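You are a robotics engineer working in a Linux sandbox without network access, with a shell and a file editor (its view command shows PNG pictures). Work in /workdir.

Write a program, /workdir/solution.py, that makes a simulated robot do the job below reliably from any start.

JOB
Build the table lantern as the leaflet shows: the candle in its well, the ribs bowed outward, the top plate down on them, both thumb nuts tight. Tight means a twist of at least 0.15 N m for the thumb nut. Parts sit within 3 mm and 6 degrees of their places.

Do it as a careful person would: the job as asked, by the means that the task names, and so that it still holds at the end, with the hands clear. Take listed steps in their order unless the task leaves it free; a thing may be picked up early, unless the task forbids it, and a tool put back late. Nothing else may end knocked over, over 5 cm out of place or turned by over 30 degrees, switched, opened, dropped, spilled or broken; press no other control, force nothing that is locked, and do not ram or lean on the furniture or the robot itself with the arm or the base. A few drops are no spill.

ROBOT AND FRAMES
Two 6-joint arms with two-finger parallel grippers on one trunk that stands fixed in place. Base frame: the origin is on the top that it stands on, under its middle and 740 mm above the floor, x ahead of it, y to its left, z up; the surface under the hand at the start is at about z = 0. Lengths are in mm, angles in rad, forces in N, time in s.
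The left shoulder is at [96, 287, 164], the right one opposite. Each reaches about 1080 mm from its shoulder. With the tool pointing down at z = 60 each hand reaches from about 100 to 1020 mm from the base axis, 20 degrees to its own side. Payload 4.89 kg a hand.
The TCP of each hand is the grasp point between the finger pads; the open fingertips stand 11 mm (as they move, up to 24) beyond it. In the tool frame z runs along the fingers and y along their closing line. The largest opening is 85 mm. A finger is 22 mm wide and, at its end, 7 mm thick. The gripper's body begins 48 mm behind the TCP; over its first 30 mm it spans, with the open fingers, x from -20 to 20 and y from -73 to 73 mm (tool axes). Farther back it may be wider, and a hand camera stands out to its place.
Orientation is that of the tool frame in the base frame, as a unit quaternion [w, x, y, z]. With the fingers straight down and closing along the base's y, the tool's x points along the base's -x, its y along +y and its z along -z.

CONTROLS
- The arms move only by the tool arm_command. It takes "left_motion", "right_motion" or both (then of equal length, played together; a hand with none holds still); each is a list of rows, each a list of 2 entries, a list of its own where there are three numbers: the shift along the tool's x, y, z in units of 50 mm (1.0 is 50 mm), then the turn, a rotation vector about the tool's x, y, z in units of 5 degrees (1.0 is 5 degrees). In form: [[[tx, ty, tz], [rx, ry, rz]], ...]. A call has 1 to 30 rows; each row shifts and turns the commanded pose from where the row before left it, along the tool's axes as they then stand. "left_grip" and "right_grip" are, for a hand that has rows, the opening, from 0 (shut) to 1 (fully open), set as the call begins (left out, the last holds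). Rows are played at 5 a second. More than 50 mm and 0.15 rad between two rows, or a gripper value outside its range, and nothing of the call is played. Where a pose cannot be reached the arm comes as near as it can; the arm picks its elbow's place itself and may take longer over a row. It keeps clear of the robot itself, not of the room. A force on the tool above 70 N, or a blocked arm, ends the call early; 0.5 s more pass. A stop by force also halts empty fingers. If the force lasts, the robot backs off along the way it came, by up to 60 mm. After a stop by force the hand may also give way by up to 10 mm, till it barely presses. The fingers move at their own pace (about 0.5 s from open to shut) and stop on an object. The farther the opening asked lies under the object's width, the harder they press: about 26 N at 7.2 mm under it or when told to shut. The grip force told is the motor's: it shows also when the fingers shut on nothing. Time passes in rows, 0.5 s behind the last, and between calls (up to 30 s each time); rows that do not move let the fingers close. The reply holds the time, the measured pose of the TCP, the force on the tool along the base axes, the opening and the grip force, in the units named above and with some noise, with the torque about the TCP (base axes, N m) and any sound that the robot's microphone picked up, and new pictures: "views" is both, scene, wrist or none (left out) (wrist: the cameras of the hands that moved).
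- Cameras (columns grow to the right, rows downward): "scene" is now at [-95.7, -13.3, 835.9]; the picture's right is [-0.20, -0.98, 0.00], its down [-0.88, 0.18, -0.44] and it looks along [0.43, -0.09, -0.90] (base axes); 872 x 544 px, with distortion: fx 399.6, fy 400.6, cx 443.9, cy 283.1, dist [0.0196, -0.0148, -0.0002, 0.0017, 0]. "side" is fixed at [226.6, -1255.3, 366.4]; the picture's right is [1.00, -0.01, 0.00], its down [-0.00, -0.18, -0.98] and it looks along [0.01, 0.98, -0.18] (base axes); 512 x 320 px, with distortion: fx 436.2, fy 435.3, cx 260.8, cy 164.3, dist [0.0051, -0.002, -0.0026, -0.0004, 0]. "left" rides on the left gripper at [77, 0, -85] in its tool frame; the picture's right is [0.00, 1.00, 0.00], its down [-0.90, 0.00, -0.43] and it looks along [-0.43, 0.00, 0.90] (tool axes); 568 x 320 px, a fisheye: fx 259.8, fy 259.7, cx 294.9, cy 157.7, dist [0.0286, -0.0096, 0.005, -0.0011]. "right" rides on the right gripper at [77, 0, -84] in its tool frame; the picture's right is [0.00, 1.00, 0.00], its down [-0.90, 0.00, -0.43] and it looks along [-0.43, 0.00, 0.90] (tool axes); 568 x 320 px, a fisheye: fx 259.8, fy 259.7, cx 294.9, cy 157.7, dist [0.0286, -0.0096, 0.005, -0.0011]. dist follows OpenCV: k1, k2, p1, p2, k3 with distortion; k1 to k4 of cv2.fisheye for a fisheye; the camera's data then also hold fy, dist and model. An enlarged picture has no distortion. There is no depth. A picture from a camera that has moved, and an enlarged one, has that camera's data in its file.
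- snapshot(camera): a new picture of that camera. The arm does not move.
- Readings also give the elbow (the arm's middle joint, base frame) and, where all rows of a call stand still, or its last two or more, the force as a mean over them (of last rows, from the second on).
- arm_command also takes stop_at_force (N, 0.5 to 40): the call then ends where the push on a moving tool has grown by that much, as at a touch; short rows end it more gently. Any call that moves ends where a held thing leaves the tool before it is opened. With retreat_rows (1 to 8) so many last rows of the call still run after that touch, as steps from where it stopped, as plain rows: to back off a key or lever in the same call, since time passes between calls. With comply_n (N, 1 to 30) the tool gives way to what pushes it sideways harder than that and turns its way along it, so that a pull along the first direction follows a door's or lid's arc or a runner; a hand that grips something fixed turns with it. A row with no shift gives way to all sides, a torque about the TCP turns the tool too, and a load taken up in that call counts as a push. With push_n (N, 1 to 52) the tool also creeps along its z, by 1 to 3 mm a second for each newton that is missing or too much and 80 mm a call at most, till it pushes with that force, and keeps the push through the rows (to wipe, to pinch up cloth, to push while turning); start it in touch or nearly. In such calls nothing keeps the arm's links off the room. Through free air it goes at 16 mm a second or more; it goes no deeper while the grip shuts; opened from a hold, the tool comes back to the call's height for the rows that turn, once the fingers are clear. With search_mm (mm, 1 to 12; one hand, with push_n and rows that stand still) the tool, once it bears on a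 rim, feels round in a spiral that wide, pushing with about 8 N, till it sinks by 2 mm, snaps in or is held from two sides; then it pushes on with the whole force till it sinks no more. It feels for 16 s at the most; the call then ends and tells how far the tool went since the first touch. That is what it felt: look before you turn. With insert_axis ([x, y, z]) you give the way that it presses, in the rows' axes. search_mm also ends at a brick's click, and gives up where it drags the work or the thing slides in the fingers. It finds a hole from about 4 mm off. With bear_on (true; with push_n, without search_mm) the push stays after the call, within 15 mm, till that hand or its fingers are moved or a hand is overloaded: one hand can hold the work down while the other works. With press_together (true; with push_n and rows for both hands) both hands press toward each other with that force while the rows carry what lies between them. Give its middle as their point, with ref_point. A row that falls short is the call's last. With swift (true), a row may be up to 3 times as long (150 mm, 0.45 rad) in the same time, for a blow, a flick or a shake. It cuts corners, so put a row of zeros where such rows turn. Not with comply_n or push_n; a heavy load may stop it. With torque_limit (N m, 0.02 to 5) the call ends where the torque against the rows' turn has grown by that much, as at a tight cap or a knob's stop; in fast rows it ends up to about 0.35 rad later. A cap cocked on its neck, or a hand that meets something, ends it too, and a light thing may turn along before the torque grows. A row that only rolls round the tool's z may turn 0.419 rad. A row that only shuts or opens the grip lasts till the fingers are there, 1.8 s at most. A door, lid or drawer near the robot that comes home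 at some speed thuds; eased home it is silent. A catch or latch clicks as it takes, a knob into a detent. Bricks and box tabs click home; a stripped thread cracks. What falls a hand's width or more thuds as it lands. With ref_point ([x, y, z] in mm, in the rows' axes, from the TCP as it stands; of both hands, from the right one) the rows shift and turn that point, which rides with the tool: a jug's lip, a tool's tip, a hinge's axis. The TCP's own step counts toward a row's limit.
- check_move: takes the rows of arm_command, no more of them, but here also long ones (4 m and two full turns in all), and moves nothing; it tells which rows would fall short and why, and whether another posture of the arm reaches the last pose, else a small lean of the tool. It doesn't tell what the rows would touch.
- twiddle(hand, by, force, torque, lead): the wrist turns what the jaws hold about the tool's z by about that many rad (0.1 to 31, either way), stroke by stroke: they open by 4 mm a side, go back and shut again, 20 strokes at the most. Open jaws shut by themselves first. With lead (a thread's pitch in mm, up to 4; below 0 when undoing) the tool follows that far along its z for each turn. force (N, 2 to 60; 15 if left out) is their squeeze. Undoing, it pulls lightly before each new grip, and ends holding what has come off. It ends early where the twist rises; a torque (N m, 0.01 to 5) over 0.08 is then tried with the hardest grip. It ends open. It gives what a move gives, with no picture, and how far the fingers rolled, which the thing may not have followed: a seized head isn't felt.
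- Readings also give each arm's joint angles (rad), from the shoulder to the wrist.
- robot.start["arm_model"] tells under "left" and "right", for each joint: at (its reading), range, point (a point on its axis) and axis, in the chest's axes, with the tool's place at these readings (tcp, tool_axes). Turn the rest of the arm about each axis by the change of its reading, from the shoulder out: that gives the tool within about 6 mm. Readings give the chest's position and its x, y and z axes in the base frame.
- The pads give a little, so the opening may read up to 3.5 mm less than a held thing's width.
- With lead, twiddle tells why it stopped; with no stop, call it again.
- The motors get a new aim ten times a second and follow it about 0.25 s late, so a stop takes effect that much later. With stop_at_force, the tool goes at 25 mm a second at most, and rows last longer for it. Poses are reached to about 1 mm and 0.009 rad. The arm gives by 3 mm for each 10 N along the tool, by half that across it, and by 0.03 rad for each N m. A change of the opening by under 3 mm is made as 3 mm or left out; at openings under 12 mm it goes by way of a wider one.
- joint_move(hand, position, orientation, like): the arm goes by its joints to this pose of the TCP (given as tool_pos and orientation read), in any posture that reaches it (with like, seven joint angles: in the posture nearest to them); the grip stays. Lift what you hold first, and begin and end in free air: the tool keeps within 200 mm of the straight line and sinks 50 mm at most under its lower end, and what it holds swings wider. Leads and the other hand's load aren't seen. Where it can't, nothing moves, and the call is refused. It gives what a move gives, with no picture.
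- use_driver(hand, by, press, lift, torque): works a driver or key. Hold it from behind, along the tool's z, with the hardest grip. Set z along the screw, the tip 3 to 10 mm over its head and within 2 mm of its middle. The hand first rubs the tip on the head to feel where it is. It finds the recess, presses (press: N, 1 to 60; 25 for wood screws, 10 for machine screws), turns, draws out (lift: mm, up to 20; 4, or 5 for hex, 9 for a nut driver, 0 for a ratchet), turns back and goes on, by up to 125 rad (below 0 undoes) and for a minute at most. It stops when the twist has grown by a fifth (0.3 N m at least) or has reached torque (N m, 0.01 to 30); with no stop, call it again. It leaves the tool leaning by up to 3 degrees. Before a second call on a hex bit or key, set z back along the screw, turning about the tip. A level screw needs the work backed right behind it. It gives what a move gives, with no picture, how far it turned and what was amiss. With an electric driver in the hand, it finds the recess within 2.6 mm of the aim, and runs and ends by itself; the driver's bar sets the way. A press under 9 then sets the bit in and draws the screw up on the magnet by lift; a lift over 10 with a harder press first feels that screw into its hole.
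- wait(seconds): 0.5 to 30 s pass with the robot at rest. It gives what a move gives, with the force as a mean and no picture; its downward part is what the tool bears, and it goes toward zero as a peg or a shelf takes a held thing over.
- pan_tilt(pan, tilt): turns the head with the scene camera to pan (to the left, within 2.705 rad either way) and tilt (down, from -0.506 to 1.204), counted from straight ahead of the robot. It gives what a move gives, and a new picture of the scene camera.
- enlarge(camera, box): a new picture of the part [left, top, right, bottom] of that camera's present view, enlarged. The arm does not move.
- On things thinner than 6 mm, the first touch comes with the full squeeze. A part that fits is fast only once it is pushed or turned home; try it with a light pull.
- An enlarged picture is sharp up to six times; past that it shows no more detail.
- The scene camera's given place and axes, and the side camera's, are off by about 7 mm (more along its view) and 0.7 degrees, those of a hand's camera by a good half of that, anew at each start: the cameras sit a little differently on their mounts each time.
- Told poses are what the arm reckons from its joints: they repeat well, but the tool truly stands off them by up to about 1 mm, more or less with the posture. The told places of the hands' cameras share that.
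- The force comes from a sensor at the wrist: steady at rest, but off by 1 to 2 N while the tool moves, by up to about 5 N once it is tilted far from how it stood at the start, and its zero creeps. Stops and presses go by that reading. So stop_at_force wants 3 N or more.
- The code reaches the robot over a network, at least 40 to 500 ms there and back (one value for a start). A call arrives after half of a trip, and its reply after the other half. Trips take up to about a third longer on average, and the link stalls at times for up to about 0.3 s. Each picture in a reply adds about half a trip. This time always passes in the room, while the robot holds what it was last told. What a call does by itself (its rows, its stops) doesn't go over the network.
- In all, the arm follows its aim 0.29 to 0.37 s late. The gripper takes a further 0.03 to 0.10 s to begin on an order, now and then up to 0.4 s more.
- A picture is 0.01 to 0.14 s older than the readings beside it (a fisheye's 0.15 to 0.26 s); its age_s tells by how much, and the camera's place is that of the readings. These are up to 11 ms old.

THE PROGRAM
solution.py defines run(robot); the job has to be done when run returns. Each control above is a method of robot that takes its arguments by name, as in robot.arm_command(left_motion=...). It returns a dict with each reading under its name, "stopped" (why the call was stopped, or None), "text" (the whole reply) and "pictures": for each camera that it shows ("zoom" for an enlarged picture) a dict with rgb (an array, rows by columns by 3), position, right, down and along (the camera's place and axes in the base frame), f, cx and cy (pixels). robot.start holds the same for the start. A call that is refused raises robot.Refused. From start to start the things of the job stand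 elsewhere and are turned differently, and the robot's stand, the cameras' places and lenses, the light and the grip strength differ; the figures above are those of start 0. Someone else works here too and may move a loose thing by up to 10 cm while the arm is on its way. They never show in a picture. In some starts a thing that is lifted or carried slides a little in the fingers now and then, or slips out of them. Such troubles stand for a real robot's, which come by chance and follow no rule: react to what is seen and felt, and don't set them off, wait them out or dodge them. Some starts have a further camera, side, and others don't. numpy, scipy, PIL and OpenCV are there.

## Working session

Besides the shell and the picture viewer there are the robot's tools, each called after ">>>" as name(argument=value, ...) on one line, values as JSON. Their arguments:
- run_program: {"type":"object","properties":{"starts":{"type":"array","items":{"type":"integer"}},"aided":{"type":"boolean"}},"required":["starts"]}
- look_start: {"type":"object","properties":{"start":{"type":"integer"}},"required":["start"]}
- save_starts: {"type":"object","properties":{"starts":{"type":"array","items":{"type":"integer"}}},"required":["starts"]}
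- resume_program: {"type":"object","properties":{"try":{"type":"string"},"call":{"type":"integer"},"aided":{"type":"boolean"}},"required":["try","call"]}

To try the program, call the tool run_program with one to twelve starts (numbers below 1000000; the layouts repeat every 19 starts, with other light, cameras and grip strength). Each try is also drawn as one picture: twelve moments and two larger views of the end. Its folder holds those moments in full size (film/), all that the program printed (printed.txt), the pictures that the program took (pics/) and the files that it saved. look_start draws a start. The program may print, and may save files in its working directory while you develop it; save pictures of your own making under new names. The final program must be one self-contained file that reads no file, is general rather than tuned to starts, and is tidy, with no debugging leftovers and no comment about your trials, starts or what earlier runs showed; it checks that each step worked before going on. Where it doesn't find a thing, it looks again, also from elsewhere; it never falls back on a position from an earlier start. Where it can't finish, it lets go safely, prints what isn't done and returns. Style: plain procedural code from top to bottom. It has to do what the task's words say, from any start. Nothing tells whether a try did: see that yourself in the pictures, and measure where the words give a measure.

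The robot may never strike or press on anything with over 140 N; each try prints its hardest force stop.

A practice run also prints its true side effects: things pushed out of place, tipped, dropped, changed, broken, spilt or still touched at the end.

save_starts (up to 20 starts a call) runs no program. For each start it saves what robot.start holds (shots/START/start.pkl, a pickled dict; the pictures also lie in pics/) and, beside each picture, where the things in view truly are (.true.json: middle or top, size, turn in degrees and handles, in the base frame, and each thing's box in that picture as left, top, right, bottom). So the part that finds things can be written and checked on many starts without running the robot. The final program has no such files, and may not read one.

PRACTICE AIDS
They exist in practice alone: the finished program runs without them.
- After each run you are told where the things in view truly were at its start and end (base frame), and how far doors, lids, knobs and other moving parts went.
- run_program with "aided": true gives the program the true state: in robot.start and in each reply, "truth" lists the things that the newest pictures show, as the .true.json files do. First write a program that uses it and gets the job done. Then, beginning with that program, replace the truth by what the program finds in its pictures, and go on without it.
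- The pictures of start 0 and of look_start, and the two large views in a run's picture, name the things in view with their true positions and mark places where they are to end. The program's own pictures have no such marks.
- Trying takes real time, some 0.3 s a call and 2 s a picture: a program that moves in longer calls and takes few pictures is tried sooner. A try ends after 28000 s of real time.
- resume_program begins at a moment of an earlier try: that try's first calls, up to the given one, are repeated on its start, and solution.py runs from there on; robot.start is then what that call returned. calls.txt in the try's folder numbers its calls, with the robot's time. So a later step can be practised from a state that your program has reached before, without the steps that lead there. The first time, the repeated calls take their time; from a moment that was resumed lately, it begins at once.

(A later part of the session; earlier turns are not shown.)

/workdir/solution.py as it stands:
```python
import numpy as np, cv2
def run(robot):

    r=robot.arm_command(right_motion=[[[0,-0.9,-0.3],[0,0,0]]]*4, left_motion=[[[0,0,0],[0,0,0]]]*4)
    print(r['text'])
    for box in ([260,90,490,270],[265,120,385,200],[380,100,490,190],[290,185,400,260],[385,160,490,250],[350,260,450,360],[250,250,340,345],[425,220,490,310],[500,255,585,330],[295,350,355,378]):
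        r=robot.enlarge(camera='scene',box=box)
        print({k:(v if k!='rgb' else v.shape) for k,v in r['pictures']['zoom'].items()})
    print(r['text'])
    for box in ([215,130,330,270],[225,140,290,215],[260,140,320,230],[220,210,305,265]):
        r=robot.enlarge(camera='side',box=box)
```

View /workdir/tmp/a.png

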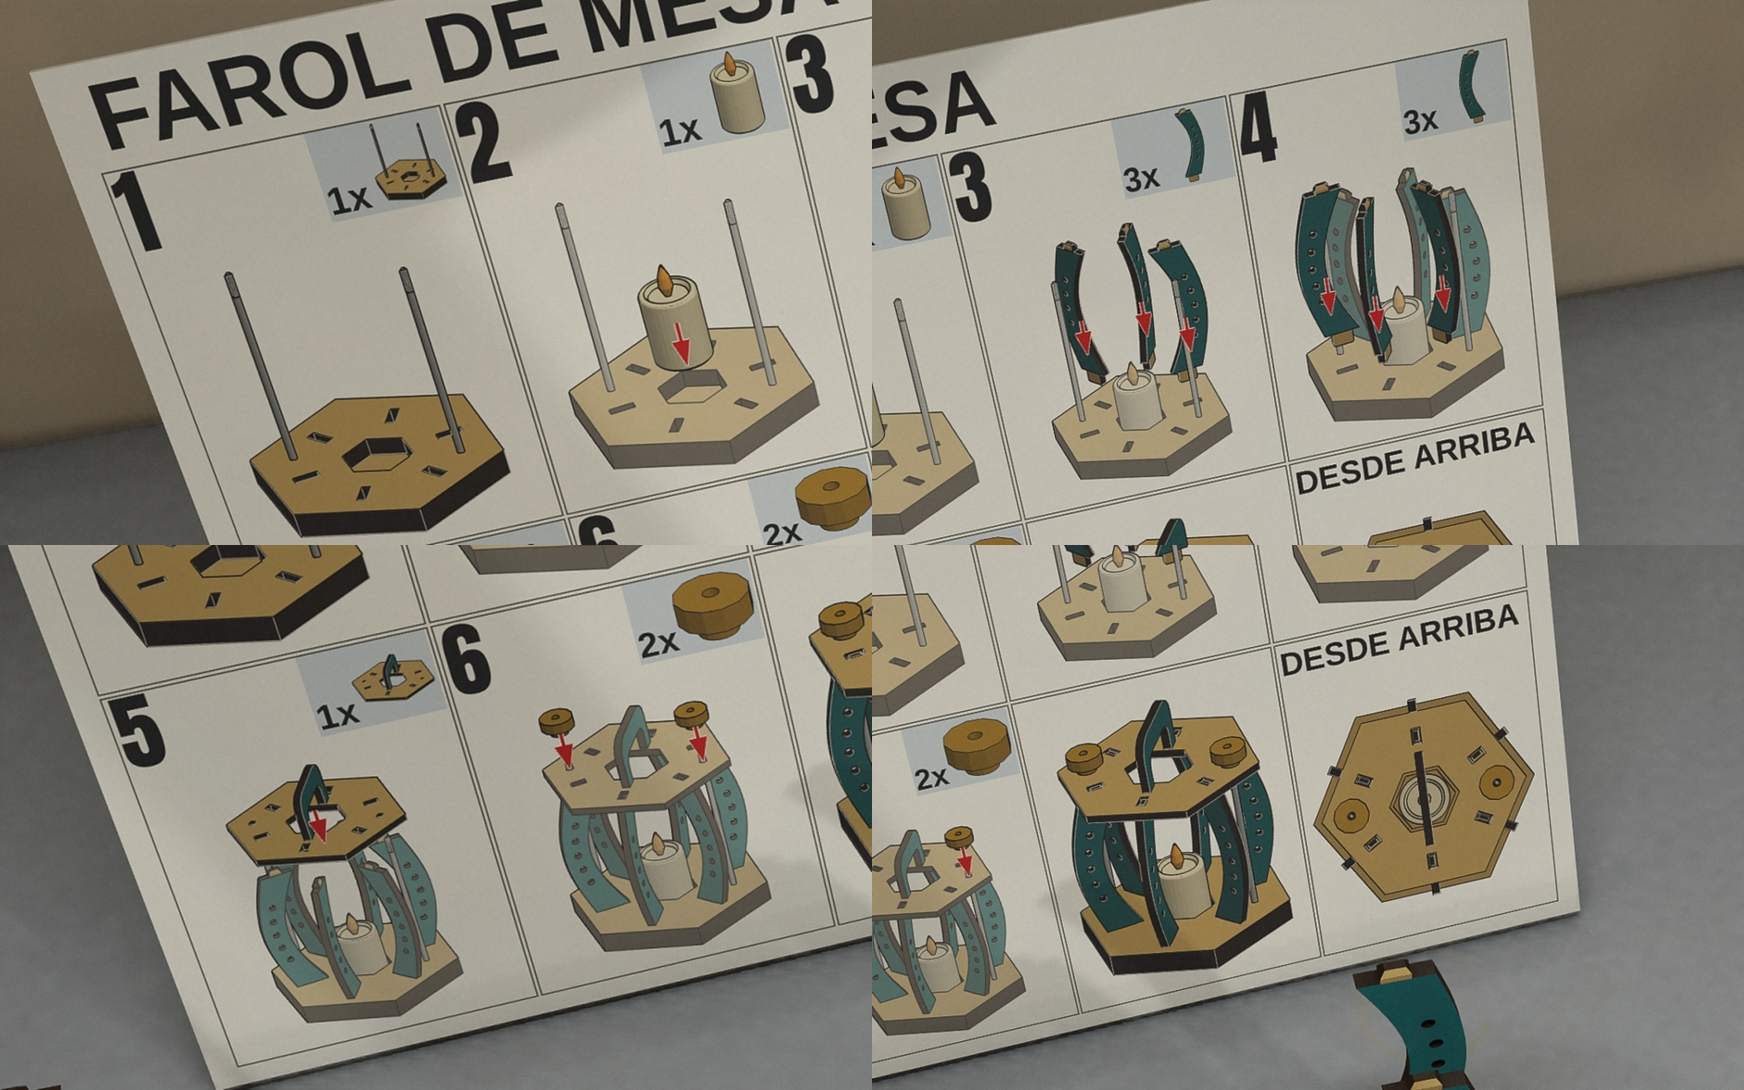

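View /workdir/tmp/b.png

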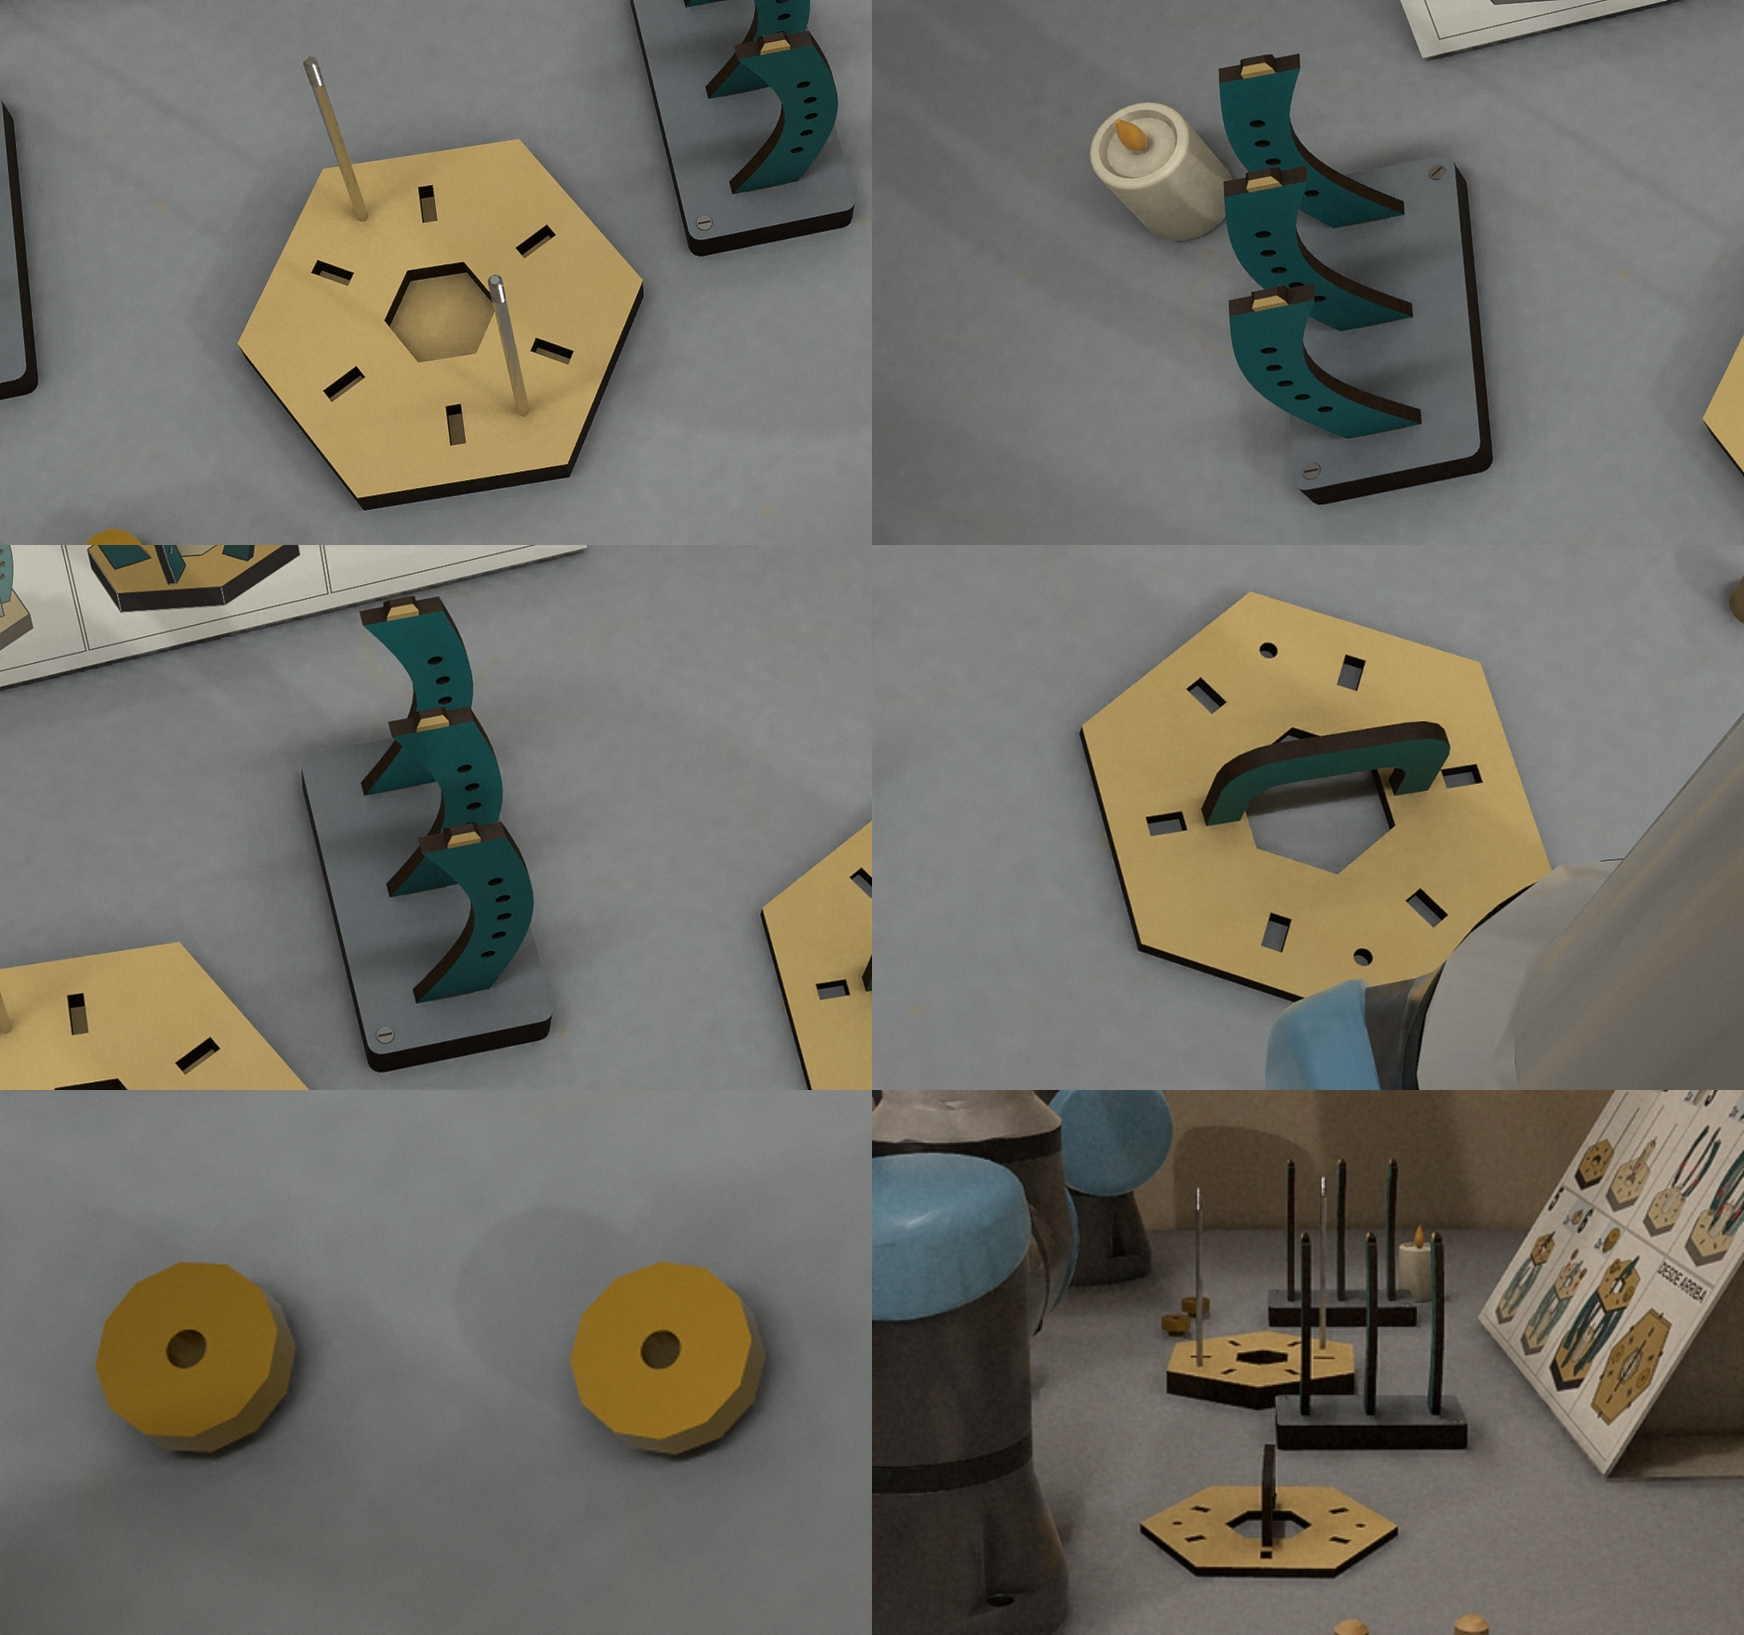

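```bash
cd /workdir; mkdir -p dev; cat > dev/lib0.py <<'EOF'
import numpy as np, cv2, pickle, time
from scipy.spatial.transform import Rotation as Rot
S = {}
def keep(r):
    S['r'] = r
    return r
def pose(hand, r=None):
    r = r or S['r']
    w, x, y, z = r[hand + '_orientation']
    return np.array(r[hand + '_tool_pos'], float), Rot.from_quat([x, y, z, w]).as_matrix()
def down(yaw_deg, pitch_deg=0, roll_deg=0):
    return Rot.from_euler('z', yaw_deg, degrees=True).as_matrix() @ np.diag([-1., 1, -1]) @ Rot.from_euler('yx', [pitch_deg, roll_deg], degrees=True).as_matrix()
def rows_between(p0, R0, p1, R1, step=45., turn=0.14, n=None):
    rv = Rot.from_matrix(R0.T @ R1).as_rotvec()
    n = n or max(1, int(np.ceil(max(np.linalg.norm(p1 - p0) / step, np.linalg.norm(rv) / turn))))
    rows = []
    for i in range(n):
        R = R0 @ Rot.from_rotvec(rv * i / n).as_matrix()
        rows.append([(R.T @ (p1 - p0) / n / 50).tolist(), (np.degrees(rv / n) / 5).tolist()])
    return rows
def move(robot, hand, p, R=None, grip=None, step=45., **kw):
    p0, R0 = pose(hand)
    R = R0 if R is None else R
    rows = rows_between(p0, R0, np.array(p, float), R, step)
    while rows:
        a = {hand + '_motion': rows[:30]}
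        rows = rows[30:]
        if grip is not None: a[hand + '_grip'] = grip
        r = keep(robot.arm_command(**a, **kw))
        if r['stopped']: break
    q, Q = pose(hand)
    print('move', hand, np.round(p, 1), 'err', np.round(q - p, 2), np.round(np.degrees(Rot.from_matrix(Q @ R.T).as_rotvec()), 2), 'F', r[hand + '_ft_force'], 'w', r[hand + '_width'], r['stopped'], r['clock'])
    return r
def project(cam, P):
    P = np.asarray(P, float).reshape(-1, 3)
    q = (P - cam['position']) @ np.array([cam['right'], cam['down'], cam['along']]).T
    x, y = q[:, 0] / q[:, 2], q[:, 1] / q[:, 2]
    d = cam.get('dist')
    if cam.get('model') == 'fisheye':
        rr = np.hypot(q[:, 0], q[:, 1]) + 1e-12
        t = np.arctan2(rr, q[:, 2])
        td = t * (1 + d[0] * t**2 + d[1] * t**4 + d[2] * t**6 + d[3] * t**8)
        x, y = q[:, 0] / rr * td, q[:, 1] / rr * td
    elif d is not None:
        r2 = x * x + y * y
        k = 1 + d[0] * r2 + d[1] * r2**2 + d[4] * r2**3
        x, y = x * k + 2 * d[2] * x * y + d[3] * (r2 + 2 * x * x), y * k + d[2] * (r2 + 2 * y * y) + 2 * d[3] * x * y
    return np.c_[cam['f'] * x + cam['cx'], cam.get('fy', cam['f']) * y + cam['cy']]
LOG = []
def shot(robot, hand, tag=''):
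    r = robot.snapshot(camera=hand)
    c = r['pictures'][hand]
    LOG.append(dict(tag=tag, hand=hand, cam=c, r={k: v for k, v in S['r'].items() if k != 'pictures'}))
    return c
def zoom(robot, hand, cam, pts, tag='', pad=4):
    u = project(cam, pts)
    h, w = cam['rgb'].shape[:2]
    box = [max(0, int(u[:, 0].min() - pad)), max(0, int(u[:, 1].min() - pad)), min(w, int(u[:, 0].max() + pad)), min(h, int(u[:, 1].max() + pad))]
    r = robot.enlarge(camera=hand, box=box)
    c = r['pictures']['zoom']
    print('zoom', box, {k: (v if k != 'rgb' else v.shape) for k, v in c.items()}, r['text'])
    LOG.append(dict(tag=tag, hand=hand, cam=c, box=box, r={k: v for k, v in S['r'].items() if k != 'pictures'}))
    return c
def ring(c, r, zs):
    a = np.arange(12) * np.pi / 6
    return np.vstack([np.c_[c[0] + r * np.cos(a), c[1] + r * np.sin(a), np.full(12, z)] for z in zs])
def aim(target, dist, yaw, pitch=0, roll=0):
    """TCP pose from which the hand camera has target on its axis at dist."""
    R = down(yaw, pitch, roll)
    along = R @ np.array([-0.429, 0, 0.903])
    return np.array(target) - along * dist - R @ np.array([77., 0, -85]), R
EOF
cat > dev/e1.py <<'EOF'
def run(robot):
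    import os
    print(os.getcwd())
    keep(robot.start)
    move(robot, 'right', [400, -126, 330])
    for yaw, pitch in ((0, 0), (0, 25), (60, 0), (120, 0), (-60, 0), (-120,0)):
        p, R = aim([242, 20, 18], 310, yaw, pitch)
        p0, R0 = pose('right')
        if yaw == -60: move(robot, 'right', p0, down(0))
        r = move(robot, 'right', p, R)
        c = shot(robot, 'right', 'base')
        zoom(robot, 'right', c, ring([242, 20], 84, [0, 18]), 'base')
    move(robot, 'right', [300, -100, 260], down(0))
    for tgt, d, yaw, pitch in (([270, -127, 80], 240, 0, -25), ([270, -127, 80], 250, 20, -35), ([270, -127, 80], 280, 90, 0)):
        p, R = aim(tgt, d, yaw, pitch)
        print(p)
        if p[2] < 200: p[2] = 200
        r = move(robot, 'right', p, R)
        c = shot(robot, 'right', 'rib')
        zoom(robot, 'right', c, ring([270, -127], 25, [15, 145]), 'rib')
    move(robot, 'right', [300, -200, 260], down(0))
    for yaw in (0, -60, -120):
        p, R = aim([242, -310, 6], 280, yaw, 0)
        r = move(robot, 'right', p, R)
        c = shot(robot, 'right', 'top')
        zoom(robot, 'right', c, ring([242, -310], 78, [0, 18]), 'top')
    print(r['text'])
    pickle.dump(LOG, open('log.pkl', 'wb'))
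EOF
cat dev/lib0.py dev/e1.py > solution.py
```

```text
(no output)
```

>>> run_program(starts=[0], aided=true)

```text
start 0: the program ran to its end; ended at 57 s after 40 calls; force stops 0; side effects: none; picture: runs/004_start0/film.png
truly, at the start (base frame, mm): lantern base middle [242.0, 20.0, 78.0], turned -153.0 degrees; electric candle middle [393.0, 296.0, 35.0], turned 33.0 degrees; lantern rib middle [270.0, 226.0, 75.0], turned 90.0 degrees; lantern rib middle [315.0, 226.0, 75.0], turned 90.0 degrees; lantern rib middle [360.0, 226.0, 75.0], turned 90.0 degrees; lantern rib middle [270.0, -127.0, 75.0], turned -90.0 degrees; lantern rib middle [315.0, -127.0, 75.0], turned -90.0 degrees; lantern rib middle [360.0, -127.0, 75.0], turned -90.0 degrees; top plate middle [242.0, -310.0, 24.0], turned 177.0 degrees; thumb nut middle [170.0, 161.0, 8.0], turned -126.0 degrees; thumb nut middle [184.0, 228.0, 8.0], turned -90.0 degrees; leaflet middle [543.0, -7.0, 133.0], turned -87.0 degrees
truly, at the end (base frame, mm): lantern base middle [242.0, 20.0, 78.0], turned -153.0 degrees; electric candle middle [393.0, 296.0, 35.0], turned 33.0 degrees; lantern rib middle [270.0, 226.0, 75.0], turned 90.0 degrees; lantern rib middle [315.0, 226.0, 75.0], turned 90.0 degrees; lantern rib middle [360.0, 226.0, 75.0], turned 90.0 degrees; lantern rib middle [270.0, -127.0, 75.0], turned -90.0 degrees; lantern rib middle [315.0, -127.0, 75.0], turned -90.0 degrees; lantern rib middle [360.0, -127.0, 75.0], turned -90.0 degrees; top plate middle [242.0, -310.0, 24.0], turned 177.0 degrees; thumb nut middle [170.0, 161.0, 8.0], turned -126.0 degrees; thumb nut middle [184.0, 228.0, 8.0], turned -90.0 degrees; axle cap middle [280.0, -475.0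, 9.0], turned -90.0 degrees; axle cap middle [340.0, -470.0, 9.0], turned -90.0 degrees; blue gear middle [265.0, -560.0, 10.0], turned 110.0 degrees; green gear middle [355.0, -555.0, 10.0], turned 180.0 degrees; leaflet middle [543.0, -7.0, 133.0], turned -87.0 degrees
  332. ]), 'right': array([-1.    ,  0.0012,  0.0024]), 'down': array([0.0022, 0.9001, 0.4358]), 'along': array([-0.0017,  0.4358, -0.9001]), 'f': 1392.4, 'cx': 288.9, 'cy': 242.8, 'age_s': 0.186, 'rgb': (568, 568, 3)} 5.36 times; it has an f, cx and cy of its own
move right [ 300 -200  260] err [ 0.9 -0.5  0.6] [ 0.    0.   -0.11] F [-0.1, -0.6, -0.3] w 85.2 None 45.8
move right [ 198.9 -310.   173.8] err [-0.18  0.   -0.44] [ 0.23 -0.11  0.11] F [-0.1, -0.5, -0.1] w 85.2 None 47.8
zoom [216, 80, 371, 225] {'position': array([ 121.8, -309.8,  259.1]), 'right': array([-2.e-03,  1.e+00,  2.e-04]), 'down': array([0.9035, 0.0017, 0.4287]), 'along': array([ 0.4287,  0.0011, -0.9035]), 'f': 899.9, 'cx': 289.3, 'cy': 303.8, 'age_s': 0.171, 'rgb': (568, 568, 3)} 3.46 times; it has an f, cx and cy of its own
move right [ 220.4 -272.7  173.8] err [-0.44 -0.14 -0.04] [-0.36  0.07  0.1 ] F [-0.2, -0.3, -1.0] w 85.2 None 51.6
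zoom [217, 79, 372, 224] {'position': array([ 181.4, -204.9,  258.6]), 'right': array([ 0.8641,  0.5034, -0.0039]), 'down': array([ 0.4549, -0.7775,  0.4342]), 'along': array([ 0.2155, -0.3769, -0.9008]), 'f': 898.5, 'cx': 285.4, 'cy': 307.7, 'age_s': 0.188, 'rgb': (568, 568, 3)} 3.46 times; it has an f, cx and cy of its own
move right [ 263.6 -272.7  173.8] err [0.14 0.16 0.06] [0.13 0.47 0.  ] F [-0.6, -0.1, -0.7] w 85.2 None 55.6
zoom [218, 80, 373, 225] {'position': array([ 303.1, -205. ,  258.6]), 'right': array([ 0.8668, -0.4987, -0.008 ]), 'down': array([-0.4467, -0.7835,  0.4319]), 'along': array([-0.2217, -0.3708, -0.9019]), 'f': 899.2, 'cx': 281.6, 'cy': 303.8, 'age_s': 0.2, 'rgb': (568, 568, 3)} 3.46 times; it has an f, cx and cy of its own
clock: 55.6
left_tool_pos: [539.6, 410.3, 302.4]
left_orientation: [0.0, 0.0, 1.0, 0.0]
left_ft_force: [-0.2, 0.2, 0.1]
left_wrist_torque: [-0.03, -0.02, 0.0]
left_width: 85.2
left_gripper_force: 0.1
left_joint angles: [-0.264, -0.068, 0.0, 1.751, 1.682, 1.571, -0.262]
left_elbow: [34.0, 405.9, 588.0]
right_tool_pos: [263.7, -272.5, 173.9]
right_orientation: [-0.003, 0.866, 0.5, -0.003]
right_ft_force: [-0.6, -0.1, -0.7]
right_wrist_torque: [0.01, -0.07, 0.01]
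right_width: 85.2
right_gripper_force: 0.0
right_joint angles: [0.063, -0.689, 0.0, 2.454, 1.756, 1.567, 2.157]
right_elbow: [-209.9, -430.1, 492.0]
right joints allow a turn about the tool's z of: [0.873, -5.061]
chest position: [0.1, -0.1, 164.1]
chest axes: [[1.0, 0.0, 0.0], [0.0, 1.0, 0.0], [0.0, 0.0, 1.0]]
head pan, tilt: [-0.204, 1.115]
```

```bash
cd /workdir; ls runs/004_start0; grep -v zoom runs/004_start0/printed.txt | head -24; grep zoom runs/004_start0/printed.txt | cut -c1-30,200-; python3 -c "
import cv2, numpy as np, pickle
L=pickle.load(open('runs/004_start0/log.pkl','rb'))
z=[l['cam']['rgb'][...,::-1] for l in L if 'box' in l]
print([x.shape for x in z])
def pad(x): 
    o=np.zeros((568,568,3),np.uint8); o[:x.shape[0],:x.shape[1]]=x; return o
z=[pad(x) for x in z]
cv2.imwrite('tmp/a.png',np.vstack([np.hstack(z[0:3]),np.hstack(z[3:6])]))
cv2.imwrite('tmp/b.png',np.vstack([np.hstack(z[6:9]),np.hstack(z[9:12])]))
z=[l['cam']['rgb'][...,::-1] for l in L if 'box' not in l]
cv2.imwrite('tmp/c.png',np.vstack([np.hstack(z[i:i+3]) for i in (0,3,6,9)]))
"
```

```text
calls.txt
film
film.png
log.pkl
pics
printed.txt
solution.py
/workdir/runs/004_start0
move right [ 400 -126  330] err [-0.2 -0.1  0.1] [-0.   -0.11  0.  ] F [0.2, -0.3, -0.5] w 85.2 None 1.7
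move right [186.   20.  212.9] err [-0.61 -0.7   0.67] [-0.23 -0.11 -0.11] F [-0.1, 0.4, -0.5] w 85.2 None 4.2
move right [273.6  20.  218.3] err [ 0.36  0.8  -0.23] [0.25 0.07 0.06] F [-0.1, -0.7, 0.7] w 85.2 None 7.3
move right [214.  -28.5 212.9] err [-0.31 -0.21 -0.23] [-0.27  0.24  0.1 ] F [0.5, 0.1, -0.4] w 85.2 None 11.4
move right [270.  -28.5 212.9] err [ 0.31  0.29 -0.03] [ 0.2  -0.11 -0.  ] F [-0.2, 0.2, -0.7] w 85.2 None 15.2
move right [270.3 -28.2 212.9] err [-0.2  0.  -0.4] [ 0.23  0.23 -0.11] F [-0.2, -0.4, -0.4] w 85.2 None 20.4
move right [214.   68.5 212.9] err [-0.2  -0.29  0.17] [-0.33 -0.34  0.16] F [0.6, -0.5, -1.2] w 85.2 None 23.1
move right [270.   68.5 212.9] err [0.11 0.01 0.07] [-0.07  0.35  0.26] F [-0.4, -0.2, -0.5] w 85.2 None 26.9
move right [ 300 -100  260] err [-1.  -0.4 -1. ] [ 0.46  0.   -0.34] F [0.2, 0.3, -1.0] w 85.2 None 32.1
[ 190.80497241 -127.          188.40769163]
move right [ 190.8 -127.   200. ] err [ 0.2 -0.9 -0.2] [-0.11 -0.18 -0.02] F [-0.4, 1.4, -1.5] w 85.2 None 34.0
[ 170.85281286 -163.08662493  177.94496303]
move right [ 170.9 -163.1  200. ] err [ 0.15  0.79 -0.3 ] [-0.39 -0.28  0.14] F [-0.3, 2.5, -2.1] w 85.2 None 36.9
[ 270.   -170.12  247.84]
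move right [ 270.  -170.1  247.8] err [-0.4  -0.88 -0.64] [ 0.32  0.16 -0.16] F [-0.6, -0.1, -0.4] w 85.2 None 41.2
move right [ 300 -200  260] err [ 0.9 -0.5  0.6] [ 0.    0.   -0.11] F [-0.1, -0.6, -0.3] w 85.2 None 45.8
move right [ 198.9 -310.   173.8] err [-0.18  0.   -0.44] [ 0.23 -0.11  0.11] F [-0.1, -0.5, -0.1] w 85.2 None 47.8
move right [ 220.4 -272.7  173.8] err [-0.44 -0.14 -0.04] [-0.36  0.07  0.1 ] F [-0.2, -0.3, -1.0] w 85.2 None 51.6
move right [ 263.6 -272.7  173.8] err [0.14 0.16 0.06] [0.13 0.47 0.  ] F [-0.6, -0.1, -0.7] w 85.2 None 55.6
clock: 55.6
left_tool_pos: [539.6, 410.3, 302.4]
left_orientation: [0.0, 0.0, 1.0, 0.0]
left_ft_force: [-0.2, 0.2, 0.1]
zoom [222, 80, 367, 217] {'pos04, -9.029e-01]), 'f': 965.5, 'cx': 285.5, 'cy': 321.5, 'age_s': 0.195, 'rgb': (568, 568, 3)} 3.72 times; it has an f, cx and cy of its own
zoom [220, 84, 366, 230] {'pos'f': 960.0, 'cx': 291.6, 'cy': 286.6, 'age_s': 0.188, 'rgb': (568, 568, 3)} 3.70 times; it has an f, cx and cy of its own
zoom [221, 81, 367, 218] {'pos'f': 958.4, 'cx': 287.6, 'cy': 317.0, 'age_s': 0.192, 'rgb': (568, 568, 3)} 3.69 times; it has an f, cx and cy of its own
zoom [223, 79, 369, 217] {'pos), 'f': 957.6, 'cx': 279.4, 'cy': 323.0, 'age_s': 0.19, 'rgb': (568, 568, 3)} 3.69 times; it has an f, cx and cy of its own
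zoom [220, 79, 366, 216] {'pos'f': 957.6, 'cx': 291.5, 'cy': 325.1, 'age_s': 0.194, 'rgb': (568, 568, 3)} 3.69 times; it has an f, cx and cy of its own
zoom [222, 80, 367, 217] {'pos), 'f': 965.5, 'cx': 285.5, 'cy': 321.5, 'age_s': 0.176, 'rgb': (568, 568, 3)} 3.72 times; it has an f, cx and cy of its own
zoom [260, 82, 330, 225] {'pos.357e-01]), 'f': 1001.2, 'cx': 283.6, 'cy': 301.4, 'age_s': 0.192, 'rgb': (568, 568, 3)} 3.85 times; it has an f, cx and cy of its own
zoom [262, 71, 325, 211] {'pos), 'f': 1020.5, 'cx': 289.6, 'cy': 354.4, 'age_s': 0.19, 'rgb': (568, 568, 3)} 3.93 times; it has an f, cx and cy of its own
zoom [261, 113, 327, 217] {'po]), 'f': 1392.4, 'cx': 288.9, 'cy': 242.8, 'age_s': 0.186, 'rgb': (568, 568, 3)} 5.36 times; it has an f, cx and cy of its own
zoom [216, 80, 371, 225] {'pos), 'f': 899.9, 'cx': 289.3, 'cy': 303.8, 'age_s': 0.171, 'rgb': (568, 568, 3)} 3.46 times; it has an f, cx and cy of its own
zoom [217, 79, 372, 224] {'pos08]), 'f': 898.5, 'cx': 285.4, 'cy': 307.7, 'age_s': 0.188, 'rgb': (568, 568, 3)} 3.46 times; it has an f, cx and cy of its own
zoom [218, 80, 373, 225] {'pos19]), 'f': 899.2, 'cx': 281.6, 'cy': 303.8, 'age_s': 0.2, 'rgb': (568, 568, 3)} 3.46 times; it has an f, cx and cy of its own
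[(568, 568, 3), (568, 568, 3), (568, 568, 3), (568, 568, 3), (568, 568, 3), (568, 568, 3), (568, 568, 3), (568, 568, 3), (568, 568, 3), (568, 568, 3), (568, 568, 3), (568, 568, 3)]
```

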